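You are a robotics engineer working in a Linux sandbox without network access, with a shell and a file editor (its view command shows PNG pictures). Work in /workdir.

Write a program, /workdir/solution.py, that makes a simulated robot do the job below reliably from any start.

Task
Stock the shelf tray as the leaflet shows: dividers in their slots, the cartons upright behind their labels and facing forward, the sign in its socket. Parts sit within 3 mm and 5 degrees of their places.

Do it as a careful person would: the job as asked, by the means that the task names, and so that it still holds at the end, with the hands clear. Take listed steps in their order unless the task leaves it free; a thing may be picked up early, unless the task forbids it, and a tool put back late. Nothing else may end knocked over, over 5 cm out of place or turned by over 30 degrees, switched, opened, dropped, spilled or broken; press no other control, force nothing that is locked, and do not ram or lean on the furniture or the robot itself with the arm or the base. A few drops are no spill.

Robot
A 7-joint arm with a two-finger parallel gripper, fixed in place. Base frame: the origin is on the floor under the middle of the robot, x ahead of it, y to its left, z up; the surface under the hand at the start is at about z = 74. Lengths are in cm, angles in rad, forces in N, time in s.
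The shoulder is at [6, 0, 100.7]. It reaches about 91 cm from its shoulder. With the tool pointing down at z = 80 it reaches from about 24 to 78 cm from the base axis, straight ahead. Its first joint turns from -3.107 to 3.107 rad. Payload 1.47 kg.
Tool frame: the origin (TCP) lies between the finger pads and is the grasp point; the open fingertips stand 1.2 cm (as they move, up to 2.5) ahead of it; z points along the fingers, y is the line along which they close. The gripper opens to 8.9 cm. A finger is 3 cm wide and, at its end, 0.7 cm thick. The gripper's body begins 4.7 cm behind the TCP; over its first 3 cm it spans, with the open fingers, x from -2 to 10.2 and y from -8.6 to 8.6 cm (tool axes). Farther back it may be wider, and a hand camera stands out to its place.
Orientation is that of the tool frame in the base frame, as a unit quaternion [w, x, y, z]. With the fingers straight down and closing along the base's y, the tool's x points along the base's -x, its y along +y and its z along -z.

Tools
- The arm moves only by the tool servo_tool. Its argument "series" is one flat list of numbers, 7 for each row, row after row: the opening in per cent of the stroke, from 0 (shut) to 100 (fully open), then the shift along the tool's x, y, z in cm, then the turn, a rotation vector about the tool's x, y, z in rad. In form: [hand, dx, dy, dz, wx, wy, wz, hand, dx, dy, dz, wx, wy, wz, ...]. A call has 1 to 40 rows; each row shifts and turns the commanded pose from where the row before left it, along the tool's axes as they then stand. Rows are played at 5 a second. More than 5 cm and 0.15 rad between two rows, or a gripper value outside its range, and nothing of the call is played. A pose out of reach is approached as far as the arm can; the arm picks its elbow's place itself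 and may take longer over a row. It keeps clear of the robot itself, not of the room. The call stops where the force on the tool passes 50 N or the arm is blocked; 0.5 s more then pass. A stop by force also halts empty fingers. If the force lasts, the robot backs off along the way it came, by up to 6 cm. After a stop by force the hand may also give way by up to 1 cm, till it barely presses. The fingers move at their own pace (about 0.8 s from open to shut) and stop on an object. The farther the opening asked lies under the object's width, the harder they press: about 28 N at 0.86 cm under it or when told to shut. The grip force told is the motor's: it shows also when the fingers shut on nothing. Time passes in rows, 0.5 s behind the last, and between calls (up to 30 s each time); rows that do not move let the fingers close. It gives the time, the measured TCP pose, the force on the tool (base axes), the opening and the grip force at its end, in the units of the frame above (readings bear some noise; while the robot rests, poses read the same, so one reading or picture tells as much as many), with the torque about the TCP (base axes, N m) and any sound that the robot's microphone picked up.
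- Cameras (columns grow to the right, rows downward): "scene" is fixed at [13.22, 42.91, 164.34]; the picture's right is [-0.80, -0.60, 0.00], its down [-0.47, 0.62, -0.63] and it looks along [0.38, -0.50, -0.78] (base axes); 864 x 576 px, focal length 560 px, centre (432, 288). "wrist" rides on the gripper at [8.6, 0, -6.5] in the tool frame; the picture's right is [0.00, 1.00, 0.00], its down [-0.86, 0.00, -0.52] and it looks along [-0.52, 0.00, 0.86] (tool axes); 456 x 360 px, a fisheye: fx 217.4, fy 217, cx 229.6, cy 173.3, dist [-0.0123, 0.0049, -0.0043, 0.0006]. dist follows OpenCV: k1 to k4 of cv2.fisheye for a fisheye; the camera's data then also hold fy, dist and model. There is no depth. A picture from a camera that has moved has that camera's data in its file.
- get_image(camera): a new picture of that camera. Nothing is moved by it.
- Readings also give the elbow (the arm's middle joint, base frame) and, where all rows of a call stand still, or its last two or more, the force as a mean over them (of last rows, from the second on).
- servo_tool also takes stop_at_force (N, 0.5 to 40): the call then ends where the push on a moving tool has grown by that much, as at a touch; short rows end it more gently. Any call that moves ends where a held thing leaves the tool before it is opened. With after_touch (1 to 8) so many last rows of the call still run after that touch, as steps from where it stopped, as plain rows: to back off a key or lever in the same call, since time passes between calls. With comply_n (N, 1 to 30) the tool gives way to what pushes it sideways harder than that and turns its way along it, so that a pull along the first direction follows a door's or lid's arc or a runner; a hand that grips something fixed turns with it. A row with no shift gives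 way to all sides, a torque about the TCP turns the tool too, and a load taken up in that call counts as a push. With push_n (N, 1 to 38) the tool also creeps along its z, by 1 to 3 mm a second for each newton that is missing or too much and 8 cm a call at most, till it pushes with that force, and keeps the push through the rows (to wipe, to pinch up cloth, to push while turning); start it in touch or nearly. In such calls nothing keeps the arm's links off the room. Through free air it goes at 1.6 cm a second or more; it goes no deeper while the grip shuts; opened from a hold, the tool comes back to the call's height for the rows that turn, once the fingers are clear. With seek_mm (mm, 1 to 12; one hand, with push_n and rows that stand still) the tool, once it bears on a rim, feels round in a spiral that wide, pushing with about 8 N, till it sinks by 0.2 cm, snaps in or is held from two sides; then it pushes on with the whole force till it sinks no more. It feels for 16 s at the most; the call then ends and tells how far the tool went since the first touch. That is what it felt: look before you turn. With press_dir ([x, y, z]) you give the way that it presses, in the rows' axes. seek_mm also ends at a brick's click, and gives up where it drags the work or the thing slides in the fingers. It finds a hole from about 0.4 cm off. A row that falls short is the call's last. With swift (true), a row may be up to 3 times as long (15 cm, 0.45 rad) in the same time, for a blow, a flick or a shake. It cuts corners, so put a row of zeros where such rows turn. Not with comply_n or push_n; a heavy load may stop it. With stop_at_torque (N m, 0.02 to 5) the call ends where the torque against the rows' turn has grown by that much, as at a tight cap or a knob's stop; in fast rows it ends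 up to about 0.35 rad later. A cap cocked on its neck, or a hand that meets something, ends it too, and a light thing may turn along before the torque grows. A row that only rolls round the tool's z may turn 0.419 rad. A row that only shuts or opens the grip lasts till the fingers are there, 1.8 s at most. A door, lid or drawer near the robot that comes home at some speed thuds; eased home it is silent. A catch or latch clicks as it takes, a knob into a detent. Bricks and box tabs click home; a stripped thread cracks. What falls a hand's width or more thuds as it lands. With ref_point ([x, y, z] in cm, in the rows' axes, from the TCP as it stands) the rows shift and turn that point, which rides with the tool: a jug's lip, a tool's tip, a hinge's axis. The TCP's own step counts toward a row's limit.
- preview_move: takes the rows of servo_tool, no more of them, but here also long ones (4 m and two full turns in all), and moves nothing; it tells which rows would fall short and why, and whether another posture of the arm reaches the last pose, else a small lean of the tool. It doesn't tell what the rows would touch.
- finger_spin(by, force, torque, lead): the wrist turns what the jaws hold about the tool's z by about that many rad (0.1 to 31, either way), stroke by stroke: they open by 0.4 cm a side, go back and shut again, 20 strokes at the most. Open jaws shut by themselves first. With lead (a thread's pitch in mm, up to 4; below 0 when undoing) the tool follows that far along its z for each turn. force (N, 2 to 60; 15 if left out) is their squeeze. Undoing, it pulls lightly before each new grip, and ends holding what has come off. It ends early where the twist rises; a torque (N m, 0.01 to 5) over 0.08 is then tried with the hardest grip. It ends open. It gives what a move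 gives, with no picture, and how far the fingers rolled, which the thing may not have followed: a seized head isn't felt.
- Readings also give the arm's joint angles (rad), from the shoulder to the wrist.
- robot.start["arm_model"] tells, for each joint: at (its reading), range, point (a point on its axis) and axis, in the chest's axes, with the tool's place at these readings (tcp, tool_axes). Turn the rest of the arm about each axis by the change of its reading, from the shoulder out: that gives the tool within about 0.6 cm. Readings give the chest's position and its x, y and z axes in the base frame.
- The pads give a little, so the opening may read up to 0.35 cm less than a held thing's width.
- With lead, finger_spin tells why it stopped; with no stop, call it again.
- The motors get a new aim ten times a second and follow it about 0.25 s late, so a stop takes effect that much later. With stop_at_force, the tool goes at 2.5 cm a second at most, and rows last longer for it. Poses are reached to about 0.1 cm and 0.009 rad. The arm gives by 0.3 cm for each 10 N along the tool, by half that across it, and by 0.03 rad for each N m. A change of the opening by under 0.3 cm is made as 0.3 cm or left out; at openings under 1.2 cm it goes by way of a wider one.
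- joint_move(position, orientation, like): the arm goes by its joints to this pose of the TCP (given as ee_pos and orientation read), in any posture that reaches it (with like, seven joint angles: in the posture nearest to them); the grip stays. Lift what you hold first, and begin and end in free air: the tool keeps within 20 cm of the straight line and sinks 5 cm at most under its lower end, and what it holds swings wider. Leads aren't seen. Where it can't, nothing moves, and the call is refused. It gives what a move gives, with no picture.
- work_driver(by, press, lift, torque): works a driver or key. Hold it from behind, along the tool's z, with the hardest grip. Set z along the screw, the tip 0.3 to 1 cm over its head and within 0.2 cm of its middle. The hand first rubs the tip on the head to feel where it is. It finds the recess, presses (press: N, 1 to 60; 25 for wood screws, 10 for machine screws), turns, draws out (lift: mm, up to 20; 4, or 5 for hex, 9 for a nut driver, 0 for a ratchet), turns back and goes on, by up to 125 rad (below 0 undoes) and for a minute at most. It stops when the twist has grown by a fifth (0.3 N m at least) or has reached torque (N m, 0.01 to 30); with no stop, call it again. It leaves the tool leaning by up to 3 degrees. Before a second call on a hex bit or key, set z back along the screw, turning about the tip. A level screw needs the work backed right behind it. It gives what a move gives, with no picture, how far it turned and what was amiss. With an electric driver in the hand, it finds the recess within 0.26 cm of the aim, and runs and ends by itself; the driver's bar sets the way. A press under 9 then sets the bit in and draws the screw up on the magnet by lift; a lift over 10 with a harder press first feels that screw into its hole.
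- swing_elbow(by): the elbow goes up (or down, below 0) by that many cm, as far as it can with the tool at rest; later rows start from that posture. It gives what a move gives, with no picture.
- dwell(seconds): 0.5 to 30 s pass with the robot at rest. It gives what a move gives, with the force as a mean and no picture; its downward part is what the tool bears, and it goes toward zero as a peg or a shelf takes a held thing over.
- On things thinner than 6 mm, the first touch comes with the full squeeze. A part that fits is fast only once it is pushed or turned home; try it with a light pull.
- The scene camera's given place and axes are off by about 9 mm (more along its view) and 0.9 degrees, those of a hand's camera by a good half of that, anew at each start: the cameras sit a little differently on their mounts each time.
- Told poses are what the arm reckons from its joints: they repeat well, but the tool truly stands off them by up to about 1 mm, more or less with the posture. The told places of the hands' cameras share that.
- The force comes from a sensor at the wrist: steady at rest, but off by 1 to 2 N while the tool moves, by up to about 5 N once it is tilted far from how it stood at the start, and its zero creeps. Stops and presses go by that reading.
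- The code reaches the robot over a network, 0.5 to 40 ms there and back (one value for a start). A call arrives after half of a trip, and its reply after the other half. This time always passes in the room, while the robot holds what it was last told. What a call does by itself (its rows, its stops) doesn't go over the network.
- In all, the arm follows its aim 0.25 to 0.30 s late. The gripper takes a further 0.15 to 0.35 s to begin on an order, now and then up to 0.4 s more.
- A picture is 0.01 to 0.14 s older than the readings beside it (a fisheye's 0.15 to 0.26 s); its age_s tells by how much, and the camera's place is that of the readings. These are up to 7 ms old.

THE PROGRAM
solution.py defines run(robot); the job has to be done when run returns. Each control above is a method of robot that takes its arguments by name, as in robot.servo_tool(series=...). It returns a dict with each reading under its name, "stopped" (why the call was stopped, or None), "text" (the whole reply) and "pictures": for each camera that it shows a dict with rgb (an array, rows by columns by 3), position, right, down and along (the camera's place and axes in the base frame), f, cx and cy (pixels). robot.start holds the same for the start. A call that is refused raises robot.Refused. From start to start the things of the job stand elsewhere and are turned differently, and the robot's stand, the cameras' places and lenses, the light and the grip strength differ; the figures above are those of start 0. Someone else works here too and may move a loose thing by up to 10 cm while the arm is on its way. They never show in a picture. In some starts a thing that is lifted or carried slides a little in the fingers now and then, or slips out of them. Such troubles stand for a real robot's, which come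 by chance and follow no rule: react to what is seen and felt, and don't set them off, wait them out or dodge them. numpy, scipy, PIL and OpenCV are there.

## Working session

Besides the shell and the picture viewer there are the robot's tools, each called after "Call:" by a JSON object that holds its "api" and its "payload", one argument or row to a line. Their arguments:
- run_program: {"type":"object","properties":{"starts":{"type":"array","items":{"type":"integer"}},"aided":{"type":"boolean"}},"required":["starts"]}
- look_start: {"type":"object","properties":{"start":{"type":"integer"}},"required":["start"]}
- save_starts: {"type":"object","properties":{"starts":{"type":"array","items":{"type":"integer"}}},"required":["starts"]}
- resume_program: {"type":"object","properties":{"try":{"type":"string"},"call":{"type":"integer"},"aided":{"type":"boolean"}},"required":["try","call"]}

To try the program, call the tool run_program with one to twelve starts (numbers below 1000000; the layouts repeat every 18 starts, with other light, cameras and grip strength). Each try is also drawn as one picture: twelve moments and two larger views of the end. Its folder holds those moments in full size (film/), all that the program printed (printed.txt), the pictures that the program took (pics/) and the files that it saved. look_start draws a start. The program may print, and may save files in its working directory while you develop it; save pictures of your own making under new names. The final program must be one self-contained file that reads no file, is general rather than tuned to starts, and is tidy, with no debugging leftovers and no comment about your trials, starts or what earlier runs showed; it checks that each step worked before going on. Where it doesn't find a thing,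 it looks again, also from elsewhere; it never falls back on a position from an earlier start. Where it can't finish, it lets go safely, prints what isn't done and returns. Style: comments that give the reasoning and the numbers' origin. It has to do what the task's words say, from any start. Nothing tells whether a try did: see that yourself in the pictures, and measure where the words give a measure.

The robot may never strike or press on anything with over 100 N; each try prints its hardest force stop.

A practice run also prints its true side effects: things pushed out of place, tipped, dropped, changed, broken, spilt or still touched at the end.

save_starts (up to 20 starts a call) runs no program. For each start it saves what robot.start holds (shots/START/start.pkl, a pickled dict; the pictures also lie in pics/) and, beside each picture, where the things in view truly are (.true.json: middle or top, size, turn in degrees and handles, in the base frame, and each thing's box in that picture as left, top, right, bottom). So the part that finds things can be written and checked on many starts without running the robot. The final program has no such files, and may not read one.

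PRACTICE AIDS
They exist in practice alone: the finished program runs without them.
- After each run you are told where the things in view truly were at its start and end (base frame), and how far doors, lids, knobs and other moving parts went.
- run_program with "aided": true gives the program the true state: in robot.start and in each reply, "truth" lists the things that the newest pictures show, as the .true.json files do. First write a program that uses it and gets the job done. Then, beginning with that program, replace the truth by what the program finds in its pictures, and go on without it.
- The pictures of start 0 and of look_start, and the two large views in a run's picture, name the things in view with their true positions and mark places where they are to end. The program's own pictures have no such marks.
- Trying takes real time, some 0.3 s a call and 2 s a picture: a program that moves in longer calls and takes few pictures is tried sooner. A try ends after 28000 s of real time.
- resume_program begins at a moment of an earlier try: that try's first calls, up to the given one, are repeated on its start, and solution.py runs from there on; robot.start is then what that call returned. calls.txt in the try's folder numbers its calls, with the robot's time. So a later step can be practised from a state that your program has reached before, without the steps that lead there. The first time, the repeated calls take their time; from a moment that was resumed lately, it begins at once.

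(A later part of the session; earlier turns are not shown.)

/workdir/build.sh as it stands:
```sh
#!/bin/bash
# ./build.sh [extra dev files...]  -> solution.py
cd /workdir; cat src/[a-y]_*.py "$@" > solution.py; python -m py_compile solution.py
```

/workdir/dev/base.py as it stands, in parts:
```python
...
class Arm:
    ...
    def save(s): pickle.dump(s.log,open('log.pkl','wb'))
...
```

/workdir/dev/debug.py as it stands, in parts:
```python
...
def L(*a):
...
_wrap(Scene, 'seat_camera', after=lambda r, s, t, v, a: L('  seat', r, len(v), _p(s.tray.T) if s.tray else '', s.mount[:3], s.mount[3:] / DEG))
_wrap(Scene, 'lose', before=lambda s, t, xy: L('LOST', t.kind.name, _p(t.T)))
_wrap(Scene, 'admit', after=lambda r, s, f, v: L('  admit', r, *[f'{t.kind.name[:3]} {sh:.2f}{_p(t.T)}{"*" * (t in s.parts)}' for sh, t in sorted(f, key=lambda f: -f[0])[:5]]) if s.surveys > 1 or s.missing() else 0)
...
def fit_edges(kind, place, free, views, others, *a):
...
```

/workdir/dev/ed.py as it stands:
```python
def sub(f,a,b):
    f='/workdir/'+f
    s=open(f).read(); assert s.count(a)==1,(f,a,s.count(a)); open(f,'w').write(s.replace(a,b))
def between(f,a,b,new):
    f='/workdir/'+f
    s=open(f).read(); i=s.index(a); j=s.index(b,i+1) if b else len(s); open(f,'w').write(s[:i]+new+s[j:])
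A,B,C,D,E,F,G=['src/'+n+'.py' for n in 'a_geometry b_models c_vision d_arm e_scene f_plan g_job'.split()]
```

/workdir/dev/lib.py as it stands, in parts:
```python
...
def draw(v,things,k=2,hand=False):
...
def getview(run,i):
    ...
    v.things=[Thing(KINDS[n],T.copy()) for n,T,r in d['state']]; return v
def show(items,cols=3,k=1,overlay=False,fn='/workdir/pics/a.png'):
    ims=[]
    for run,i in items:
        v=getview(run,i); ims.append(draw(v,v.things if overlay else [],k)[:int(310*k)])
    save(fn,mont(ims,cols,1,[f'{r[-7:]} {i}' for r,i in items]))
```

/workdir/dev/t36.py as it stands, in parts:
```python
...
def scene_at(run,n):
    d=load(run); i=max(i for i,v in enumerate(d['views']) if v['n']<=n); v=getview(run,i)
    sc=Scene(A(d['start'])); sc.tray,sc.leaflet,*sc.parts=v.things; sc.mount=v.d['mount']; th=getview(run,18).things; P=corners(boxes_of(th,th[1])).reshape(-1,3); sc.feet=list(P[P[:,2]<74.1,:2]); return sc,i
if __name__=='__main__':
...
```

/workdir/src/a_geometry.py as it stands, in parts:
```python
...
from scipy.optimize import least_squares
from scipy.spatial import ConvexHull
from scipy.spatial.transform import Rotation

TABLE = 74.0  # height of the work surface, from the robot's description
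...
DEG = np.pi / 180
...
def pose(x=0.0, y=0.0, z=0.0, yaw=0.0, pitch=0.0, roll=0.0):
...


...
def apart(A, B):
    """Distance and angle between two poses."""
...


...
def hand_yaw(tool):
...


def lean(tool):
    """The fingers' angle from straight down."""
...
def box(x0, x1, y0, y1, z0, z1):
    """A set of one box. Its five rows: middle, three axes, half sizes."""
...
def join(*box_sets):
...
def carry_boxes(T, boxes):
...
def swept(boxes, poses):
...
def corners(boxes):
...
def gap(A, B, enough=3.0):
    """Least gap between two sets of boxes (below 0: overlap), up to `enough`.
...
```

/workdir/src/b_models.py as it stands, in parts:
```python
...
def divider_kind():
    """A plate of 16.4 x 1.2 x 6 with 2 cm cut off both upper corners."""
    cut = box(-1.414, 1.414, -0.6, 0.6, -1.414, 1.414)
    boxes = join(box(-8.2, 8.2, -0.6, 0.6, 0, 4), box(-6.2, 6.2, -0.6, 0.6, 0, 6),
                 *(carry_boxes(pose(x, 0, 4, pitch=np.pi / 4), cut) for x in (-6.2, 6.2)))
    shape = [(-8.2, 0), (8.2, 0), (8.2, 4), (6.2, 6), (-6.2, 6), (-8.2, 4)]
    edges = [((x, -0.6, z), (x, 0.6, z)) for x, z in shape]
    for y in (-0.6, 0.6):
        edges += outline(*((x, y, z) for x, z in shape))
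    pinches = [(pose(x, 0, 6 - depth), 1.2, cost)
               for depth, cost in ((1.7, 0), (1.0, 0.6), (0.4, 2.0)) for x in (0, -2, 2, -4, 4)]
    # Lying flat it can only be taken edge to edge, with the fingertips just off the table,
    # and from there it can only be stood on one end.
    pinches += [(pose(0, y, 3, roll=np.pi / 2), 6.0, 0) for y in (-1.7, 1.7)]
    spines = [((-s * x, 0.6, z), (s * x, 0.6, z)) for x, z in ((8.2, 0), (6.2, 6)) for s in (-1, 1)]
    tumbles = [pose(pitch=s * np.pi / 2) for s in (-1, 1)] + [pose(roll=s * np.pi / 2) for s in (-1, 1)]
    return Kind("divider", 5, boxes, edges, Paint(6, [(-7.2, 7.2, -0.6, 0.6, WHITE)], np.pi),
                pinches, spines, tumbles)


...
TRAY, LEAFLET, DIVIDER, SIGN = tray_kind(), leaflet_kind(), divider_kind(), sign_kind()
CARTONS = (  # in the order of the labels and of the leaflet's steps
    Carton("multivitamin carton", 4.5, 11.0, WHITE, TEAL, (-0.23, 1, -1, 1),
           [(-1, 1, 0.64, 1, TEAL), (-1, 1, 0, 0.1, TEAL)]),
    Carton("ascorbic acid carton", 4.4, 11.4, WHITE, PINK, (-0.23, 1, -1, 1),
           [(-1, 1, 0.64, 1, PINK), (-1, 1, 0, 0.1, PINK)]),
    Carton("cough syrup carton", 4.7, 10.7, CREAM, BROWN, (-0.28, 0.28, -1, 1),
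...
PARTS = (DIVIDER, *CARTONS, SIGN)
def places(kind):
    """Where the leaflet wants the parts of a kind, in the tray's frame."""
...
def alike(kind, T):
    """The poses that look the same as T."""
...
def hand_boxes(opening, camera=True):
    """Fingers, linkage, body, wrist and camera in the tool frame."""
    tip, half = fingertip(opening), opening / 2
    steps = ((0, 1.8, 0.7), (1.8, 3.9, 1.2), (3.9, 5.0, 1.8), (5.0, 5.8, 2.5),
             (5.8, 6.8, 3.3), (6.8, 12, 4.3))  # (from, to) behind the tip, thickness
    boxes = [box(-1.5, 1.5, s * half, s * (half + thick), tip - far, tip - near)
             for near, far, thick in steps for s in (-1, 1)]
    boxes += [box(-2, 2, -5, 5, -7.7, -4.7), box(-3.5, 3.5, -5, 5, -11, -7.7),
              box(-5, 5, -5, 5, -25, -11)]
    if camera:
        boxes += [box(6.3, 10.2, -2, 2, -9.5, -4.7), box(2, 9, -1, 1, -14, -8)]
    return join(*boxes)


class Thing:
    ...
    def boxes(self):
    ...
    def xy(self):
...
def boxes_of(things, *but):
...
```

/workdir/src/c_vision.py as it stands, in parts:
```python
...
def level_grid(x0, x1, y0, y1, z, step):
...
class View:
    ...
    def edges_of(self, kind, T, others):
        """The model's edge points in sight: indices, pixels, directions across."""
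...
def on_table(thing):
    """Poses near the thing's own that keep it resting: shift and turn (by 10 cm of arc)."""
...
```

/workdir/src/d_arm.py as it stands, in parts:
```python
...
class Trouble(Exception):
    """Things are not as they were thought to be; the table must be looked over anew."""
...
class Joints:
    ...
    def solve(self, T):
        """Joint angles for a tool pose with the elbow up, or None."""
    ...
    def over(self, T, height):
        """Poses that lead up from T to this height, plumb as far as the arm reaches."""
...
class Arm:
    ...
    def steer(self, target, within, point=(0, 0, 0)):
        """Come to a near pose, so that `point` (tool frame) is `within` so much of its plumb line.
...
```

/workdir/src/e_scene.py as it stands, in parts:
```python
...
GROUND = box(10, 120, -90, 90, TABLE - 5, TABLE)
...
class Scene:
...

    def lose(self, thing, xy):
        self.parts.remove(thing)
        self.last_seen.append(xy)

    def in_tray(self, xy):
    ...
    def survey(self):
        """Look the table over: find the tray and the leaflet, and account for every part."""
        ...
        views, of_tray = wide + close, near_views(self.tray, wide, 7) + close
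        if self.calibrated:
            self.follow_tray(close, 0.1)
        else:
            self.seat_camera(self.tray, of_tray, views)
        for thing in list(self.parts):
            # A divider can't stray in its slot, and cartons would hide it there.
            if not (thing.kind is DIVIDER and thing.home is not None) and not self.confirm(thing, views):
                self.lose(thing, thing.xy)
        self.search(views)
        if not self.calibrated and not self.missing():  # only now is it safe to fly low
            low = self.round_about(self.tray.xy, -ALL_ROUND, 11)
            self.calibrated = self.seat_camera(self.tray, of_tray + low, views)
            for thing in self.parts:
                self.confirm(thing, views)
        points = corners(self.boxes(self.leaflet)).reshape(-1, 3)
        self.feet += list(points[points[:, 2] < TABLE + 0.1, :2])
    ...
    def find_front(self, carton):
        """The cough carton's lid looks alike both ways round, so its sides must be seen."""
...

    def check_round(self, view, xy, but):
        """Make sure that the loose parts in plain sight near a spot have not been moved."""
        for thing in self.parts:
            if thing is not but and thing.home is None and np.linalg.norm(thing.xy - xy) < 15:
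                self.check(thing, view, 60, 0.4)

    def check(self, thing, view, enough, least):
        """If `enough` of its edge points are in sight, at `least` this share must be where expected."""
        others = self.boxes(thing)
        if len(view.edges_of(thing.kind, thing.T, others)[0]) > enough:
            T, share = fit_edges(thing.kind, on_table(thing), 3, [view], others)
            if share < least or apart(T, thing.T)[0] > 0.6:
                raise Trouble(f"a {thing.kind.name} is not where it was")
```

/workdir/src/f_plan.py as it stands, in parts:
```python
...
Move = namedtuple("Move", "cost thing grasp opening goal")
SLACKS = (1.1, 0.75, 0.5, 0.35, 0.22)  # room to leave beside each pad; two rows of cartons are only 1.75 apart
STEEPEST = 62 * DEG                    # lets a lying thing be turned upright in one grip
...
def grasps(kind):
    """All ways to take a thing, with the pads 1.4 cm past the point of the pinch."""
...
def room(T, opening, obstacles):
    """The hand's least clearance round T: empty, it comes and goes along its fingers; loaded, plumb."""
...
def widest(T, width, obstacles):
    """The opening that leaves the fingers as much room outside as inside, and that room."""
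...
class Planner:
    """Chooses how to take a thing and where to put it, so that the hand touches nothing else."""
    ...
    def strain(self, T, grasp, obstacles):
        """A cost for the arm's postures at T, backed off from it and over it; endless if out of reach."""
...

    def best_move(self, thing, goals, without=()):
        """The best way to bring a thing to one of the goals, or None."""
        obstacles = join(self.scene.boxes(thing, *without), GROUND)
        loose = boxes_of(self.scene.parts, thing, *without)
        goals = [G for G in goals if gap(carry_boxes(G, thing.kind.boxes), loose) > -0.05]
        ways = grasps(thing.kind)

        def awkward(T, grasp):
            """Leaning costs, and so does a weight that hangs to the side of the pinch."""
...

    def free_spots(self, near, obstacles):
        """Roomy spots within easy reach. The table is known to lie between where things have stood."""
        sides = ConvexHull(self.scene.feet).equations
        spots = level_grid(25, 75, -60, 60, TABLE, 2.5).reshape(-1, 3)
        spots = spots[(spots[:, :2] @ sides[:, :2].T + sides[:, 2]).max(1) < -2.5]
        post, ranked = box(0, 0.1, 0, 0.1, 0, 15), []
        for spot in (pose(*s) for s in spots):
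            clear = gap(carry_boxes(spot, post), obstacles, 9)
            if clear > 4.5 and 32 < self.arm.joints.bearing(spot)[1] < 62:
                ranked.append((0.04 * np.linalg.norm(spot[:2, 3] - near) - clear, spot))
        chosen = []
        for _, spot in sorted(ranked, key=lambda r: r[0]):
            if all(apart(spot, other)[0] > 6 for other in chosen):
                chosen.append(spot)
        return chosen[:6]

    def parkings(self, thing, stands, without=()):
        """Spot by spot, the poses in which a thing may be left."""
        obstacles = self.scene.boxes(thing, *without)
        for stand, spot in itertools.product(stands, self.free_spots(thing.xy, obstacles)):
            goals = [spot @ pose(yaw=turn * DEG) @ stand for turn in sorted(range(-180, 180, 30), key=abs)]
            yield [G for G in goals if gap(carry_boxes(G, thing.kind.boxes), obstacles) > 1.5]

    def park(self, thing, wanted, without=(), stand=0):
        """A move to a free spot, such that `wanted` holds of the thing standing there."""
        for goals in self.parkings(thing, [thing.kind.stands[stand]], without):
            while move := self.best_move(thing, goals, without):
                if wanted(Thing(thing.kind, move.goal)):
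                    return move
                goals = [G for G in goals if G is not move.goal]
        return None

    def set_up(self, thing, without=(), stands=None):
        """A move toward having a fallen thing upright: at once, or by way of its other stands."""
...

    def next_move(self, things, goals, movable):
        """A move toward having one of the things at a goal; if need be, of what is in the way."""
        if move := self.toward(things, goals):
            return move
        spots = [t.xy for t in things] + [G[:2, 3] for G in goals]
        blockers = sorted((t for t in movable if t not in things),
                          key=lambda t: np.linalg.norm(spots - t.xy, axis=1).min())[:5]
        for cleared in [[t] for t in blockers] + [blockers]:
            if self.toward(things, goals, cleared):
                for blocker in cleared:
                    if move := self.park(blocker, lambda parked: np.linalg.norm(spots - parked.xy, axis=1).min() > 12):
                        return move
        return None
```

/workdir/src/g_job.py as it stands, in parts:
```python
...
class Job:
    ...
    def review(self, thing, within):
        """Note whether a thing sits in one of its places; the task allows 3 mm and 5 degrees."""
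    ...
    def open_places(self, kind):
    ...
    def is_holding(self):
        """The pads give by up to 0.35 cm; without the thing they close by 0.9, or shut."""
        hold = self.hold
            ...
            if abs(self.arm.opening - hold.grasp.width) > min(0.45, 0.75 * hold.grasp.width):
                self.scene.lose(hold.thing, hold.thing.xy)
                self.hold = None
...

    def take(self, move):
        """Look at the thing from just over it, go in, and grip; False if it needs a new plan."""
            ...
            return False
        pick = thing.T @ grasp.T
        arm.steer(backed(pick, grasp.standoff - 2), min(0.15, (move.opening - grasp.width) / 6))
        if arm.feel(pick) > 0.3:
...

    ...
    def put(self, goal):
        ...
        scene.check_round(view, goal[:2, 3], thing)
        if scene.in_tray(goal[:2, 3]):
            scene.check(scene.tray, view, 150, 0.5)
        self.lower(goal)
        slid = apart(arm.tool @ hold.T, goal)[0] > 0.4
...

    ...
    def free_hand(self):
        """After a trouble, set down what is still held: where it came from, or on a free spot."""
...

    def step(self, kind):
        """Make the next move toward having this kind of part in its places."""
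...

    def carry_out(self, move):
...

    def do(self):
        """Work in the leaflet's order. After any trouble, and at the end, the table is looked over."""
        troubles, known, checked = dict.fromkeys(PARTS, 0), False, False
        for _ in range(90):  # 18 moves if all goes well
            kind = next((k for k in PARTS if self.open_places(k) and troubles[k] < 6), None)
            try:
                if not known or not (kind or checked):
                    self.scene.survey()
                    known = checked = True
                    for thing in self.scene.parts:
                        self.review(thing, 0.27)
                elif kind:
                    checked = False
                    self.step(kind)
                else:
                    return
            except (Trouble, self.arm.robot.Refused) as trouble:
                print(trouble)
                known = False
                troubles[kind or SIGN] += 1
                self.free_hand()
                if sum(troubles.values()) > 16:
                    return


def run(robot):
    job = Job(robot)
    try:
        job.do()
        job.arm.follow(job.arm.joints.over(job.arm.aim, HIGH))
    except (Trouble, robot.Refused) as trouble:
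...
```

```bash
cd /workdir; cp -r src dev/src_v019; python - <<'EOF'
import sys; sys.path.insert(0,'dev')
from ed import *
sub(B,"steps = ((0, 1.8, 0.7), (1.8, 3.9, 1.2),","steps = ((0, 0.7, 0.7), (0.7, 3.9, 1.2),")
sub(B,'''    pinches = [(pose(x, 0, 6 - depth), 1.2, cost)
               for depth, cost in ((1.7, 0), (1.0, 0.6), (0.4, 2.0)) for x in (0, -2, 2, -4, 4)]
''','''    # The shallowest pinch stays over a carton that lies beside it.
    pinches = [(pose(x, 0, 6 - depth), 1.2, cost)
               for depth, cost in ((1.7, 0), (1.0, 0.6), (0.4, 2), (-0.35, 4)) for x in (0, -2.5, 2.5, -5, 5)]
''')
between(F,"    def best_move(self, thing","    def free_spots",'''    def picks(self, thing, without):
        """The numbers of the grasps for which the hand has room; none while something lies on the thing."""
        obstacles = join(self.scene.boxes(thing, *without), GROUND)
        if gap(swept(thing.boxes, [pose(z=h) for h in (2, 5, 9)]), boxes_of(self.scene.parts, thing, *without)) < -0.5:
            return []
        return [number for number, grasp in enumerate(grasps(thing.kind)) if lean(thing.T @ grasp.T) < STEEPEST
                and room(thing.T @ grasp.T, grasp.width + 2 * SLACKS[-1], obstacles) > 0.17]

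    def best_move(self, thing, goals, without=(), picks=None):
        """The best way to bring a thing to one of the goals, or None. Parts in `without` count as gone."""
        obstacles = join(self.scene.boxes(thing, *without), GROUND)
        loose = boxes_of(self.scene.parts, thing, *without)
        goals = [G for G in goals if gap(carry_boxes(G, thing.kind.boxes), loose) > -0.05]
        ways = grasps(thing.kind)

        def awkward(T, grasp):
            """Leaning costs, and so does a weight that hangs to the side of the pinch."""
            leaning = lean(T @ grasp.T)
            return 2 * leaning ** 2 + 0.25 * np.linalg.norm(T[:2, :3] @ grasp.lever) if leaning < STEEPEST else np.inf

        @functools.lru_cache(None)
        def picking(number):
            grasp = ways[number]
            pick = thing.T @ grasp.T
            opening, spare = widest(pick, grasp.width, obstacles)
            failures = sum(shift < 3 and turn < 0.5 for shift, turn in (apart(pick, T) for T in self.failed))
            return 3 * (1 - spare) + 2 * failures + self.strain(pick, grasp, obstacles), opening

        best = Move(np.inf, thing, None, None, None)
        options = [(ways[number].cost + awkward(thing.T, ways[number]) + awkward(goal, ways[number]), number, goal)
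                   for number in picks or self.picks(thing, without) for goal in goals]
        for cost, number, goal in sorted(options, key=lambda option: option[0]):
            if cost >= best.cost:
                break
            grasp, (pick_cost, opening) = ways[number], picking(number)
            put = goal @ grasp.T
            spare = room(put, grasp.width + 2 * SLACKS[-1], obstacles) if cost + pick_cost < best.cost else -1
            if spare > 0.05:
                # The camera sees best from the far side, and the wrist is then far from its limit.
                cost += pick_cost + 2 * max(0, 0.6 - spare) + 6 * max(0, 0.3 - spare) + 0.2 * (1 - np.cos(hand_yaw(put)))
                cost += self.strain(put, grasp, obstacles) if cost < best.cost else 0
                if cost < best.cost:
                    best = Move(cost, thing, grasp, opening, goal)
        return best if best.grasp else None

''')
sub(F,'''        for goals in self.parkings(thing, [thing.kind.stands[stand]], without):
            while move := self.best_move(thing, goals, without):
''','''        picks = self.picks(thing, without)
        for goals in self.parkings(thing, [thing.kind.stands[stand]], without) if picks else []:
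            while move := self.best_move(thing, goals, without, picks):
''')
between(F,"    def next_move(self",None,'''    def clearing(self, possible, zone, keep, gone=()):
        """The parts round a zone that must be taken away, in this order, to make something possible.

        Gives None if that does not help. Parts that sit in their places are spared where they can be.
        """
        if possible(gone):
            return []
        distances = {t: gap(t.boxes, zone, 9) for t in self.scene.parts if t not in (*keep, *gone)}
        blockers, order = [t for t in distances if distances[t] < 9], []
        if not possible([*gone, *blockers]):
            return None
        for spared in sorted(blockers, key=lambda t: (t.home is None, -distances[t])):
            if possible([*gone, *(t for t in blockers if t is not spared)]):
                blockers.remove(spared)
        for blocker in sorted(blockers, key=lambda t: -corners(t.boxes)[..., 2].max()):
            if blocker not in order:
                first = self.clearing(functools.partial(self.picks, blocker), blocker.boxes,
                                      [*keep, blocker], [*gone, *order])
                if first is None:
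                    return None
                order += [*first, blocker]
        return order

    def aside(self, thing, zone):
        """A move that takes a thing out of the way of work in a zone."""
        if not thing.upright:
            return self.set_up(thing)
        return self.park(thing, lambda parked: gap(parked.boxes, zone, 9) >= 9)
''')
between(G,"    def step(self, kind):","    def do(self):",'''    def carry_out(self, plan):
        """Make the move that `plan` gives; it is asked again if a closer look changes things."""
        for _ in range(6):
            move = plan()
            if move is None:
                break
            thing, pick, taken = move.thing, move.thing.T @ move.grasp.T, False
            if not thing.faced and self.scene.in_tray(move.goal[:2, 3]):
                self.scene.find_front(thing)
                continue
            try:
                if taken := self.take(move):
                    return self.put(move.goal)
            except Trouble:
                slipped = taken and not self.is_holding() and thing not in self.scene.parts
                if not slipped:  # a slip is not the plan's fault
                    self.planner.failed.append(pick)
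                raise
        raise Trouble("a planned move could not be made")

    def step(self, kind):
        """Make the next move toward having this kind of part in its places. What has fallen comes first."""
        planner, numbers = self.planner, self.open_places(kind)
        loose = [t for t in self.scene.parts if t.home is None]
        things = [t for t in loose if t.kind is kind]
        if kind in CARTONS and len(numbers) > 1:
            numbers = [n for n in numbers if n < 2]
        goals = [A for n in numbers for A in alike(kind, self.goals(kind)[n])]
        wishes = [(functools.partial(planner.set_up, t), [t], t.boxes) for t in loose if not t.upright]
        if things:
            zone = join(boxes_of(things), swept(kind.boxes, goals))
            wishes.append((functools.partial(planner.toward, things, goals), things, zone))
        for plan, keep, zone in wishes:
            blockers = planner.clearing(plan, zone, keep)
            if blockers is not None:
                for blocker in blockers:
                    self.carry_out(functools.partial(planner.aside, blocker, zone))
                return self.carry_out(plan)
        raise Trouble(f"no way was found to place a {kind.name}" if things else f"a {kind.name} was not found")

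''')
sub(G,'''        pick = thing.T @ grasp.T
        arm.steer(''','''        pick, thing.home = thing.T @ grasp.T, None
        arm.steer(''')
between(G,"    def do(self):","def run(robot)",'''    def do(self):
        """Work in the leaflet's order. After any trouble, and at the end, the table is looked over.

        A kind of part is given up after five troubles with no good move between them.
        """
        troubles, known, checked = dict.fromkeys(PARTS, 0), False, False
        for _ in range(100):  # 18 moves if all goes well
            kind = next((k for k in PARTS if self.open_places(k) and troubles[k] < 5), None)
            try:
                if not known or not (kind or checked):
                    self.scene.survey()
                    known = checked = True
                    for thing in self.scene.parts:
                        self.review(thing, 0.27)
                elif kind:
                    checked = False
                    self.step(kind)
                    troubles[kind] = 0
                else:
                    return
            except (Trouble, self.arm.robot.Refused) as trouble:
                print(trouble)
                known = False
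                troubles[kind or SIGN] += 1
                self.free_hand()
                if sum(troubles.values()) > 15:
                    return


''')
EOF
cat > dev/t55.py <<'EOF'
from t36 import *
def homes(sc):
    for t in sc.parts:
        t.home=next((n for n,P in enumerate(places(t.kind)) for G in alike(t.kind,sc.tray.T@P) if apart(t.T,G)[0]<.3 and apart(t.T,G)[1]<.06),None)
if __name__=='__main__':
  for run,n in (('019_start122',350),('019_start126',680),('019_start126',1200),('019_start121',246),('017_start110',684),('017_start112',405)):
    sc,i=scene_at(run,n); pl=Planner(sc); homes(sc)
    for t in sc.parts:
        if not t.upright:
            t0=time.time(); order=pl.clearing(functools.partial(pl.set_up,t),t.boxes,[t]); print(run,n,t.kind.name,t.xy,f'{time.time()-t0:.1f}s',order and [(b.kind.name[:5],b.xy) for b in order])
            if order:
                m=pl.aside(order[0],t.boxes); print('   ',m.cost,m.opening,m.grasp.T[:3,3],round(lean(m.grasp.T)/DEG),m.goal[:3,3])
            if order is not None:
                m=pl.set_up(t,order); print('   ',m.cost,m.opening,m.grasp.T[:3,3],round(lean(t.T@m.grasp.T)/DEG),m.goal[:3,3])
EOF
cd dev; python t55.py
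```

```text
019_start122 350 divider [ 50.47 -17.66] 21.3s [('divid', array([ 50.96, -22.84]))]
    1.35 2.7 [0.   0.   6.09] 0 [40. 15. 74.]
    2.601726644181381 8.2 [-0.51  2.16  3.  ] 39 [37.4 16.5 82.2]
019_start126 680 multivitamin carton [53.97 -0.6 ] 5.5s [('divid', array([56.1 , -3.58])), ('divid', array([56.06,  2.79]))]
    7.104417554875074 3.4000000000000004 [5.23 0.   7.42] 12 [ 35. -15.  74.]
    4.40547917056765 6.7 [1.61 0.   7.47] 16 [ 35. -15.  74.]
019_start126 1200 multivitamin carton [53.98 -0.6 ] 14.2s [('ascor', array([60.96, -6.8 ])), ('ascor', array([55.89, -6.82])), ('divid', array([56.1 , -3.58])), ('divid', array([56.06,  2.79]))]
    2.1254596337971448 5.1000000000000005 [ 0.2   0.   10.62] 12 [60. 15. 74.]
    5.650565338261 5.2 [ 3.08 -0.    5.4 ] 20 [62.26 17.75 76.25]
019_start121 246 divider [50.01  2.64] 0.8s []
    4.654327818817063 2.2 [ 0.23 -0.    6.67] 2 [40. 25. 74.]
017_start110 684 allergy syrup carton [71.1  -6.41] 1.2s []
    8.33222135019897 5.3 [-3.    0.    5.81] 30 [ 62.5 -20.   74. ]
017_start110 684 allergy syrup carton [71.25  9.75] 1.4s []
    4.996699504036776 5.3 [0.   3.11 5.45] 5 [65.35 30.   76.3 ]
017_start112 405 multivitamin carton [67.89  2.78] 0.9s []
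    5.301213597213982 5.2 [-3.08  0.    5.6 ] 6 [43.   25.   76.25]
```

```bash
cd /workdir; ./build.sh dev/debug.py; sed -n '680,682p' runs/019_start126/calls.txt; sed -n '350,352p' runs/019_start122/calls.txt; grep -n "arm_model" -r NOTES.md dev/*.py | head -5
```

```text
680 1334.5 s get_image
681 1373.0 s servo_tool
682 1375.9 s servo_tool
350 678.2 s get_image
351 692.6 s servo_tool
352 694.2 s servo_tool
dev/base.py:34:        m=start['arm_model']; s.at=np.array(m['at']); s.rng=np.array(m['range']); s.pt=np.array(m['point']); s.ax=np.array(m['axis'])
dev/solution_012.py:821:        model, chest = start["arm_model"], pose(*start["chest position"])
dev/t3.py:2:s=pickle.load(open('shots/0/start.pkl','rb')); m=s['arm_model']
```

Call:
{"api": "resume_program", "payload": {
  "try": "019_start126",
  "call": 680,
  "aided": true
}}

```text
start 126: the program ran to its end; ended at 2895 s after 840 calls; force stops 0; side effects: none; picture: runs/020_start126/film.png
truly, at the start (base frame, cm): shelf divider middle [40.4, 10.6, 77.0], turned -101.0 degrees; shelf divider middle [45.4, 17.0, 77.0], turned -94.0 degrees; shelf divider middle [42.7, 24.5, 77.0], turned -83.0 degrees; shelf divider middle [39.9, -32.7, 77.0], turned -89.0 degrees; shelf divider middle [43.5, -36.1, 77.0], turned -91.0 degrees; multivitamin carton middle [68.1, -32.7, 79.5], turned 103.0 degrees; multivitamin carton middle [57.5, 11.7, 79.5], turned -87.0 degrees; multivitamin carton middle [66.6, 28.5, 79.5], turned -169.0 degrees; ascorbic acid carton middle [56.6, 35.4, 79.7], turned -47.0 degrees; ascorbic acid carton middle [68.0, -42.2, 79.7], turned -25.0 degrees; ascorbic acid carton middle [57.6, -30.6, 79.7], turned -106.0 degrees; cough syrup carton middle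 [56.3, 22.6, 79.3], turned 5.0 degrees; cough syrup carton middle [64.6, -49.6, 79.3], turned -95.0 degrees; cough syrup carton middle [52.1, -49.1, 79.3], turned 164.0 degrees; allergy syrup carton middle [73.4, 22.4, 79.3], turned -89.0 degrees; allergy syrup carton middle [50.9, -41.0, 79.3], turned -170.0 degrees
truly, at the end (base frame, cm): shelf divider middle [42.4, -39.9, 77.0], turned 120.0 degrees; shelf divider middle [56.0, -10.0, 77.6], turned 90.0 degrees; shelf divider middle [42.5, -32.6, 77.0], turned 120.0 degrees; shelf divider middle [56.1, -22.8, 77.6], turned 90.0 degrees; shelf divider middle [56.1, -16.4, 77.6], turned 90.0 degrees; multivitamin carton middle [56.0, -0.4, 80.1], turned -90.0 degrees; multivitamin carton middle [51.0, -0.4, 80.1], turned -90.0 degrees; multivitamin carton middle [60.9, -0.3, 80.1], turned -90.0 degrees; ascorbic acid carton middle [51.0, -6.8, 80.3], turned -90.0 degrees; ascorbic acid carton middle [56.0, -6.8, 80.3], turned -90.0 degrees; ascorbic acid carton middle [61.0, -6.8, 80.3], turned -90.0 degrees; cough syrup carton middle [60.9, -13.2, 79.9], turned -90.0 degrees; cough syrup carton middle [56.0, -13.3, 79.9], turned -90.0 degrees; cough syrup carton middle [51.0, -13.2, 79.9], turned -90.0 degrees; allergy syrup carton middle [56.0, -19.6, 79.9], turned -90.0 degrees; allergy syrup carton middle [51.0, -19.5, 79.9], turned -90.0 degrees
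a planned move could not be made
a planned move could not be made
a planned move could not be made
a planned move could not be made
a planned move could not be made
a planned move could not be made
a cough syrup carton is not where it was
a cough syrup carton is not where it was
a cough syrup carton is not where it was
a cough syrup carton is not where it was
Not done: 2 x divider not in place.
```

```bash
cd /workdir; grep -E 'TROUBLE|DROP|LOST|MOVE|placed|SURVEY' runs/020_start126/log.txt | sed 's/ t=[0-9]*//' | cut -c1-185 | head -34; grep -B4 'cough syrup carton is not' runs/020_start126/log.txt | cut -c1-200 | head -12
```

```text
[63 cpu=48] SURVEY tray (55.98,-9.98,74.00 y0.0 l0.0) mount [ 0.05  0.44 -0.34] [-0.59 -0.01  0.45] missing [] 
[63 cpu=56] MOVE divider (56.07,2.77,74.60 y-0.1 l0.0) -> PARK(42.50,-32.50,74.00 y30.0 l0.0) cost 7.18 open 3.4 grasp (5.23,0.00,7.42 y-0.0 l12.0)
[99 cpu=56]   placed (None, array([-0.04, -0.02]))
[99 cpu=57] TROUBLE a planned move could not be made ['0.89']
[144 cpu=63] SURVEY tray (55.98,-9.98,74.00 y0.0 l0.0) mount [ 0.05  0.44 -0.34] [-0.59 -0.01  0.45] missing [] 
[144 cpu=67] TROUBLE a planned move could not be made ['0.94']
[190 cpu=73] SURVEY tray (55.98,-9.98,74.00 y0.0 l0.0) mount [ 0.05  0.44 -0.34] [-0.59 -0.01  0.45] missing [] 
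[190 cpu=77] TROUBLE a planned move could not be made ['0.90']
[237 cpu=83] SURVEY tray (55.98,-9.98,74.00 y0.0 l0.0) mount [ 0.05  0.44 -0.34] [-0.59 -0.01  0.45] missing [] 
[237 cpu=88] TROUBLE a planned move could not be made ['0.90']
[284 cpu=94] SURVEY tray (55.98,-9.98,74.00 y0.0 l0.0) mount [ 0.05  0.44 -0.34] [-0.59 -0.01  0.45] missing [] 
[284 cpu=98] TROUBLE a planned move could not be made ['0.94']
[331 cpu=104] SURVEY tray (55.98,-9.98,74.00 y0.0 l0.0) mount [ 0.05  0.44 -0.34] [-0.59 -0.01  0.45] missing [] 
[331 cpu=108] TROUBLE a planned move could not be made ['0.93']
[377 cpu=114] SURVEY tray (55.98,-9.98,74.00 y0.0 l0.0) mount [ 0.05  0.44 -0.34] [-0.59 -0.01  0.45] missing [] 
[377 cpu=119] MOVE divider (55.95,-3.57,74.60 y-0.0 l0.0) -> PARK(42.50,-40.00,74.00 y-150.0 l0.0) cost 8.10 open 3.4 grasp (5.44,0.00,7.35 y-0.0 l24.0)
[415 cpu=120]   placed (None, array([ 0.04, -0.18]))
[415 cpu=120] MOVE multivitamin carton (59.32,-0.66,76.77 y3.0 l76.3) -> PARK(55.00,12.50,74.00 y-60.0 l0.0) cost 4.60 open 6.7 grasp (0.81,0.00,9.77 y-0.0 l60.0)
[427 cpu=121] TROUBLE a cough syrup carton is not where it was ['0.74']
[430 cpu=121] TROUBLE a cough syrup carton is not where it was ['0.81']
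[433 cpu=121] TROUBLE a cough syrup carton is not where it was ['0.82']
[436 cpu=121] TROUBLE a cough syrup carton is not where it was ['0.83']
[485 cpu=127] SURVEY tray (55.98,-9.98,74.00 y0.0 l0.0) mount [ 0.05  0.44 -0.34] [-0.59 -0.01  0.45] missing [] 
[485 cpu=129] MOVE multivitamin carton (44.96,15.04,74.00 y150.1 l0.0) -> (5.00,9.60,0.60 y0.0 l0.0) cost 0.00 open 6.7 grasp (0.00,0.00,10.23 y0.0 l0.0)
[505 cpu=129]   placed (0, array([-0.06,  0.08]))
[505 cpu=131] MOVE multivitamin carton (55.20,12.43,74.04 y-61.0 l0.1) -> (-5.00,9.60,0.60 y0.0 l0.0) cost 0.00 open 6.7 grasp (0.00,0.00,10.23 y0.0 l0.0)
[531 cpu=131]   placed (1, array([-0.04, -0.01]))
[531 cpu=132] MOVE multivitamin carton (68.07,-32.61,74.00 y-166.8 l0.0) -> (0.00,9.60,0.60 y0.0 l0.0) cost 0.18 open 6.7 grasp (0.19,0.00,10.21 y-0.0 l12.0)
[552 cpu=133]   placed (2, array([ 0.02, -0.05]))
[552 cpu=137] MOVE ascorbic acid carton (57.67,-30.53,74.00 y-15.7 l0.0) -> (5.00,3.20,0.60 y0.0 l0.0) cost 0.01 open 6.6 grasp (0.00,0.00,10.64 y0.0 l0.0)
[570 cpu=137]   placed (0, array([-0.  ,  0.01]))
[570 cpu=140] MOVE ascorbic acid carton (56.58,35.50,74.00 y42.8 l0.0) -> (-5.00,3.20,0.60 y0.0 l0.0) cost 0.17 open 6.6 grasp (0.00,0.00,10.64 y0.0 l0.0)
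[592 cpu=140]   placed (1, array([-0.02, -0.01]))
[592 cpu=148] MOVE ascorbic acid carton (68.05,-42.07,74.00 y65.5 l0.0) -> PARK(45.00,12.50,74.00 y60.0 l0.0) cost 1.48 open 5.9 grasp (0.00,0.38,10.56 y-90.0 l24.0)
[423 t=2103 cpu=120]    servo 1  [50.13, -0.53, 80.39] f [0.0, 1.0, -0.5] g 4.48 24.0 q [-0.85  0.14  0.77  2.58 -0.43  0.2   0.31]  
[424 t=2111 cpu=121]    servo 35  [55.89, 11.27, 89.32] f [0.1, 0.6, -1.7] g 4.48 23.8 q [-0.75  0.9   0.89  1.54  0.26  1.49  1.05]  
[425 t=2112 cpu=121]    swing [55.91, 11.23, 89.3] [-0.36  0.71  0.31  1.5   0.62  1.63  0.81] None
[427 t=2113 cpu=121]   view 125
[427 t=2113 cpu=121] TROUBLE a cough syrup carton is not where it was ['0.74']
[428 t=2114 cpu=121]    servo 1  [55.9, 11.24, 89.31] f [-0.2, 0.6, -1.8] g 4.48 23.9 q [-0.36  0.71  0.32  1.5   0.62  1.63  0.81]  
[430 t=2115 cpu=121]   view 126
[430 t=2115 cpu=121] TROUBLE a cough syrup carton is not where it was ['0.81']
[431 t=2116 cpu=121]    servo 1  [55.9, 11.24, 89.32] f [0.0, 0.5, -1.7] g 4.48 24.3 q [-0.36  0.71  0.32  1.5   0.62  1.63  0.81]  
[433 t=2117 cpu=121]   view 127
[433 t=2117 cpu=121] TROUBLE a cough syrup carton is not where it was ['0.82']
[434 t=2118 cpu=121]    servo 1  [55.9, 11.24, 89.32] f [0.0, 0.8, -1.8] g 4.48 23.9 q [-0.36  0.71  0.32  1.5   0.62  1.63  0.81]  
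```

```bash
cd /workdir/dev; cat > t56.py <<'EOF'
from t55 import *
run='020_start126'
for i in (120,123,124,125):
    v=getview(run,i); print(i,v.d['n'],[(q['centre'],q['yaw']) for q in v.d['truth'] or [] if 'cough' in q['name'] and q['centre'][1]>0],[t.xy for t in v.things if 'cough' in t.kind.name and t.xy[1]>0])
sc,i=scene_at(run,144); homes(sc); pl=Planner(sc)
t=[t for t in sc.parts if not t.upright][0]
order=pl.clearing(functools.partial(pl.set_up,t),t.boxes,[t]); print([(b.kind.name,b.xy) for b in order])
b=order[0]; obs=join(sc.boxes(b),GROUND)
for n in pl.picks(b,()):
    g=grasps(b.kind)[n]; P=b.T@g.T; print(P[:3,3],round(hand_yaw(P)/DEG),round(lean(P)/DEG),round(room(P,1.64,obs),2),pl.strain(P,g,obs),sc.arm.joints.solve(P))
print([s[:2,3] for s in pl.free_spots(b.xy,sc.boxes(b))])
EOF
python t56.py
```

```text
120 406 [([56.3, 22.6, 79.3], 5.0)] [array([56.3, 22.6])]
123 415 [([56.3, 22.6, 79.3], 5.0)] [array([56.3, 22.6])]
124 420 [([56.3, 22.6, 79.3], 5.0)] [array([56.3, 22.6])]
125 427 [([56.3, 22.6, 79.3], 5.0)] [array([56.3, 22.6])]
[('divider', array([55.95, -3.57]))]
[61.6  -3.58 81.08] 0 36 0.22 inf [-0.05  1.16  0.    0.69 -0.03  1.92 -0.05]
[61.6  -3.58 81.08] 180 36 0.22 inf None
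[61.6  -3.58 81.83] 0 36 0.83 inf [-0.05  1.15  0.    0.68 -0.03  1.93 -0.05]
[61.4  -3.58 81.95] 0 24 0.84 0.0 [-0.06  0.81  0.    1.26 -0.02  1.49 -0.05]
[61.18 -3.58 82.02] 0 12 0.72 0.0 [-0.06  0.6   0.    1.61 -0.01  1.14 -0.05]
[60.95 -3.58 82.04] 0 0 0.45 0.0 [-0.07  0.45  0.    1.89 -0.    0.81 -0.06]
[60.73 -3.58 82.02] 0 12 0.25 0.0 [-0.07  0.34  0.    2.12  0.03  0.46 -0.09]
[60.51 -3.58 81.95] 0 24 0.3 0.8505957629652844 [-0.05  0.3   0.    2.31  0.18  0.11 -0.22]
[60.31 -3.58 81.83] 0 36 0.54 2.748702313481033 [-0.15  0.34  0.    2.44 -0.33 -0.27  0.2 ]
[60.14 -3.58 81.68] 0 48 0.7 5.389124280010734 [-0.12  0.44  0.    2.52 -0.15 -0.66  0.04]
[60.01 -3.58 81.5 ] 0 60 0.75 7.940035148190947 [-0.12  0.62  0.    2.52 -0.12 -1.05  0.  ]
[60.51 -3.58 81.95] 180 24 0.3 inf None
[60.73 -3.58 82.02] 180 12 0.25 inf None
[60.95 -3.58 82.04] 180 0 0.45 inf None
[61.18 -3.58 82.02] 180 12 0.72 inf None
[61.4  -3.58 81.95] 180 24 0.84 inf None
[61.6  -3.58 81.83] 180 36 0.83 inf None
[array([55. , 12.5]), array([ 42.5, -40. ])]
```

```bash
cd /workdir/dev; cat > t57.py <<'EOF'
from t55 import *
run='020_start126'
v=getview(run,125); t=[t for t in v.things if 'cough' in t.kind.name and t.xy[1]>0][0]
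held=[x for x in v.things if not x.upright][0]; print(held.T[:3,3])
others=boxes_of(v.things,t)
T,s=fit_edges(t.kind,on_table(t),3,[v],others); print(apart(T,t.T),s,len(v.edges_of(t.kind,t.T,others)[0]), fit_edges(t.kind,on_table(t),3,[v],others,(1.5,)))
a=draw(v,v.things,2); t.T=T; b=draw(v,[t],2)
save('/workdir/pics/a.png',np.hstack([a,b])[:560])
EOF
python t57.py
```

```text
[59.32 -0.55 76.77]
(np.float64(0.6007341451447381), np.float64(0.042031475347468095)) 0.5875 160 (array([[-0.07, -1.  ,  0.  , 56.29],
       [ 1.  , -0.07,  0.  , 22.56],
       [ 0.  ,  0.  ,  1.  , 74.  ],
       [ 0.  ,  0.  ,  0.  ,  1.  ]]), np.float64(0.6))
```

View /workdir/pics/a.png

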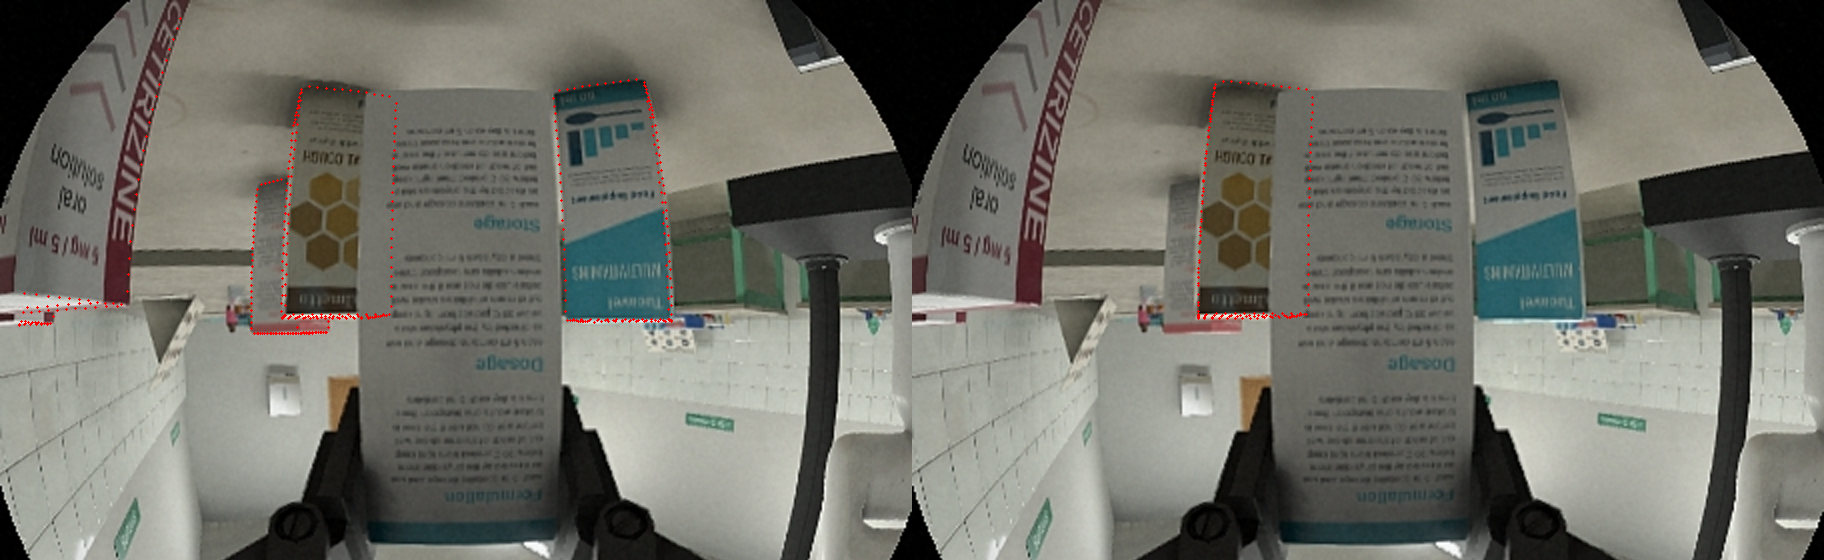

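```bash
cd /workdir; python - <<'EOF'
import sys; sys.path.insert(0,'dev')
from ed import *
between(E,"    def check_round(self",None,'''    def check_round(self, view, xy, but):
        """Make sure that the loose parts in plain sight near a spot have not been moved."""
        for thing in self.parts:
            near = thing is not but and thing.home is None and np.linalg.norm(thing.xy - xy) < 15
            if near and self.has_moved(thing, view, 60, 0.4):
                self.lose(thing)
                raise Trouble(f"a {thing.kind.name} is not where it was")

    def has_moved(self, thing, view, enough, least):
        """Judged only with `enough` edge points in sight, of which at `least` this share must be found.

        One view leaves the distance vague, so a shift counts only if it fits clearly better.
        """
        others = self.boxes(thing)
        if len(view.edges_of(thing.kind, thing.T, others)[0]) < enough:
            return False
        _, here = fit_edges(thing.kind, on_table(thing), 3, [view], others, (1.5,))
        T, share = fit_edges(thing.kind, on_table(thing), 3, [view], others)
        return max(here, share) < least or (apart(T, thing.T)[0] > 0.6 and share > here + 0.15)


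''')
sub(E,'''    def lose(self, thing, xy):
        self.parts.remove(thing)
        self.last_seen.append(xy)
''','''    def lose(self, thing):
        self.parts.remove(thing)
        self.last_seen.append(thing.xy)
''')
sub(E,"                self.lose(thing, thing.xy)","                self.lose(thing)")
sub(G,"self.scene.lose(hold.thing, hold.thing.xy)","self.scene.lose(hold.thing)")
sub(G,'''        if scene.in_tray(goal[:2, 3]):
            scene.check(scene.tray, view, 150, 0.5)
''','''        if scene.in_tray(goal[:2, 3]) and scene.has_moved(scene.tray, view, 150, 0.5):
            raise Trouble("the tray is not where it was")
''')
between(F,"    def free_spots(self","        post, ranked",'''    def free_spots(self, near, obstacles):
        """Roomy spots within easy reach. The table is known to span all places where things have stood."""
        (x0, y0), (x1, y1) = np.min(self.scene.feet, 0) + 2.5, np.max(self.scene.feet, 0) - 2.5
        spots = level_grid(x0, x1, y0, y1, TABLE, 2.5).reshape(-1, 3)
''')
sub(F,"        return chosen[:6]","        return chosen[:8]")
sub(F,'''        obstacles = self.scene.boxes(thing, *without)
        for stand, spot in''','''        unknown = [box(x - 8, x + 8, y - 8, y + 8, TABLE, TABLE + 11) for x, y in self.scene.last_seen[-1:]]
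        obstacles = join(self.scene.boxes(thing, *without), *unknown)  # a missing part may be anywhere there
        for stand, spot in''')
sub(F,'''        if not thing.upright:
            return self.set_up(thing)
        return self.park(thing, lambda parked: gap(parked.boxes, zone, 9) >= 9)
''','''        far = thing.upright and self.park(thing, lambda parked: gap(parked.boxes, zone, 9) >= 9)
        return far or self.set_up(thing)
''')
sub(A,"from scipy.spatial import ConvexHull\n","")
sub('dev/debug.py',"before=lambda s, t, xy: L('LOST'","before=lambda s, t: L('LOST'")
sub('dev/t36.py',"sc.feet=list(P[P[:,2]<74.1,:2]);","sc.feet=list(P[P[:,2]<74.1,:2]); sc.last_seen=[];")
EOF
cd dev; python t56.py | tail -1; python t55.py; cd ..; ./build.sh dev/debug.py
```

```text
[array([43.93, 27.88]), array([43.93, 35.38]), array([56.43, 12.88]), array([63.93, 20.38]), array([48.93, 22.88]), array([51.43, 30.38]), array([ 41.43, -39.62])]
019_start122 350 divider [ 50.47 -17.66] 18.0s [('divid', array([ 50.96, -22.84]))]
    1.45 2.7 [0.   0.   6.09] 0 [ 30.64 -23.18  74.  ]
    2.501726644181381 8.2 [-0.51  2.16  3.  ] 39 [ 30.64 -17.68  82.2 ]
019_start126 680 multivitamin carton [53.97 -0.6 ] 5.7s [('divid', array([56.1 , -3.58])), ('divid', array([56.06,  2.79]))]
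    7.104417554875074 3.4000000000000004 [5.23 0.   7.42] 12 [ 34.22 -17.13  74.  ]
    4.40547917056765 6.7 [1.61 0.   7.47] 16 [ 34.22 -17.13  74.  ]
019_start126 1200 multivitamin carton [53.98 -0.6 ] 15.5s [('ascor', array([60.96, -6.8 ])), ('ascor', array([55.89, -6.82])), ('divid', array([56.1 , -3.58])), ('divid', array([56.06,  2.79]))]
    2.1254596337971448 5.1000000000000005 [ 0.2   0.   10.62] 12 [61.72 15.37 74.  ]
    5.650565338261 5.2 [ 3.08 -0.    5.4 ] 20 [63.99 18.12 76.25]
019_start121 246 divider [50.01  2.64] 0.8s []
    4.654327818817063 2.2 [ 0.23 -0.    6.67] 2 [37.67 25.19 74.  ]
017_start110 684 allergy syrup carton [71.1  -6.41] 1.3s []
    8.33222135019897 5.3 [-3.    0.    5.81] 30 [ 63.42 -19.51  74.  ]
017_start110 684 allergy syrup carton [71.25  9.75] 1.7s []
    4.996699504036776 5.3 [0.   3.11 5.45] 5 [63.77 30.49 76.3 ]
017_start112 405 multivitamin carton [67.89  2.78] 1.0s []
    5.301213597213982 5.2 [-3.08  0.    5.6 ] 6 [43.08 25.57 76.25]
```

Call:
{"api": "resume_program", "payload": {
  "try": "019_start126",
  "call": 680,
  "aided": true
}}

```text
start 126: the program ran to its end; ended at 2476 s after 570 calls; force stops 0; side effects: none; picture: runs/021_start126/film.png
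truly, at the start (base frame, cm): shelf divider middle [40.4, 10.6, 77.0], turned -101.0 degrees; shelf divider middle [45.4, 17.0, 77.0], turned -94.0 degrees; shelf divider middle [42.7, 24.5, 77.0], turned -83.0 degrees; shelf divider middle [39.9, -32.7, 77.0], turned -89.0 degrees; shelf divider middle [43.5, -36.1, 77.0], turned -91.0 degrees; multivitamin carton middle [68.1, -32.7, 79.5], turned 103.0 degrees; multivitamin carton middle [57.5, 11.7, 79.5], turned -87.0 degrees; multivitamin carton middle [66.6, 28.5, 79.5], turned -169.0 degrees; ascorbic acid carton middle [56.6, 35.4, 79.7], turned -47.0 degrees; ascorbic acid carton middle [68.0, -42.2, 79.7], turned -25.0 degrees; ascorbic acid carton middle [57.6, -30.6, 79.7], turned -106.0 degrees; cough syrup carton middle [56.3, 22.6, 79.3], turned 5.0 degrees; cough syrup carton middle [64.6, -49.6, 79.3], turned -95.0 degrees; cough syrup carton middle [52.1, -49.1, 79.3], turned 164.0 degrees; allergy syrup carton middle [73.4, 22.4, 79.3], turned -89.0 degrees; allergy syrup carton middle [50.9, -41.0, 79.3], turned -170.0 degrees
truly, at the end (base frame, cm): shelf divider middle [56.1, -3.6, 77.6], turned -90.0 degrees; shelf divider middle [56.0, -10.0, 77.6], turned 90.0 degrees; shelf divider middle [56.0, 2.8, 77.6], turned -90.0 degrees; shelf divider middle [56.1, -22.8, 77.6], turned 90.0 degrees; shelf divider middle [56.1, -16.4, 77.6], turned 90.0 degrees; multivitamin carton middle [56.1, -0.5, 80.1], turned -90.0 degrees; multivitamin carton middle [51.1, -0.4, 80.1], turned -90.0 degrees; multivitamin carton middle [61.0, -0.4, 80.1], turned -90.0 degrees; ascorbic acid carton middle [50.9, -6.8, 80.3], turned -90.0 degrees; ascorbic acid carton middle [56.0, -6.8, 80.3], turned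 -90.0 degrees; ascorbic acid carton middle [61.0, -6.7, 80.3], turned -90.0 degrees; cough syrup carton middle [60.9, -13.2, 79.9], turned -90.0 degrees; cough syrup carton middle [55.9, -13.2, 79.9], turned -90.0 degrees; cough syrup carton middle [51.1, -13.2, 79.9], turned -90.0 degrees; allergy syrup carton middle [56.0, -19.7, 79.9], turned -90.0 degrees; allergy syrup carton middle [61.0, -19.6, 79.9], turned -90.0 degrees
```

Call:
{"api": "resume_program", "payload": {
  "try": "019_start122",
  "call": 350,
  "aided": true
}}

```text
start 122: the program ran to its end; ended at 1886 s after 588 calls; force stops 0; side effects: none; picture: runs/022_start122/film.png
truly, at the start (base frame, cm): shelf divider middle [40.4, 7.7, 77.0], turned -89.0 degrees; shelf divider middle [36.9, 12.6, 77.0], turned -94.0 degrees; shelf divider middle [38.7, 25.6, 77.0], turned -110.0 degrees; shelf divider middle [36.4, -28.8, 77.0], turned -82.0 degrees; shelf divider middle [36.5, -33.9, 77.0], turned -97.0 degrees; multivitamin carton middle [60.1, -29.4, 79.5], turned 106.0 degrees; multivitamin carton middle [53.1, 9.9, 79.5], turned -81.0 degrees; multivitamin carton middle [73.6, 27.1, 79.5], turned -76.0 degrees; ascorbic acid carton middle [38.1, 33.6, 79.7], turned -43.0 degrees; ascorbic acid carton middle [69.8, -39.8, 79.7], turned 27.0 degrees; ascorbic acid carton middle [52.5, -31.5, 79.7], turned -86.0 degrees; cough syrup carton middle [52.8, 21.3, 79.3], turned 23.0 degrees; cough syrup carton middle [68.7, -49.8, 79.3], turned -101.0 degrees; cough syrup carton middle [54.2, -50.2, 79.3], turned 160.0 degrees; allergy syrup carton middle [67.0, 14.5, 79.3], turned -96.0 degrees; allergy syrup carton middle [46.0, -42.1, 79.3], turned -121.0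 degrees
truly, at the end (base frame, cm): shelf divider middle [51.0, 2.8, 77.6], turned -90.0 degrees; shelf divider middle [51.0, -16.4, 77.6], turned -90.0 degrees; shelf divider middle [51.1, -22.8, 77.6], turned 90.0 degrees; shelf divider middle [51.1, -10.0, 77.6], turned -90.0 degrees; shelf divider middle [51.1, -3.6, 77.6], turned -90.0 degrees; multivitamin carton middle [45.9, -0.4, 80.1], turned -90.0 degrees; multivitamin carton middle [56.0, -0.4, 80.1], turned -90.0 degrees; multivitamin carton middle [50.9, -0.5, 80.1], turned -90.0 degrees; ascorbic acid carton middle [56.0, -6.8, 80.3], turned -90.0 degrees; ascorbic acid carton middle [51.0, -6.7, 80.3], turned -90.0 degrees; ascorbic acid carton middle [45.9, -6.9, 80.3], turned -90.0 degrees; cough syrup carton middle [55.9, -13.2, 79.9], turned -90.0 degrees; cough syrup carton middle [51.0, -13.2, 79.9], turned -90.0 degrees; cough syrup carton middle [46.0, -13.1, 79.9], turned -90.0 degrees; allergy syrup carton middle [50.9, -19.5, 79.9], turned -90.0 degrees; allergy syrup carton middle [56.0, -19.5, 79.9], turned -90.0 degrees
the arm stopped: stopped in row 5: the held thing left the tool; the commanded pose is now the measured one
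```

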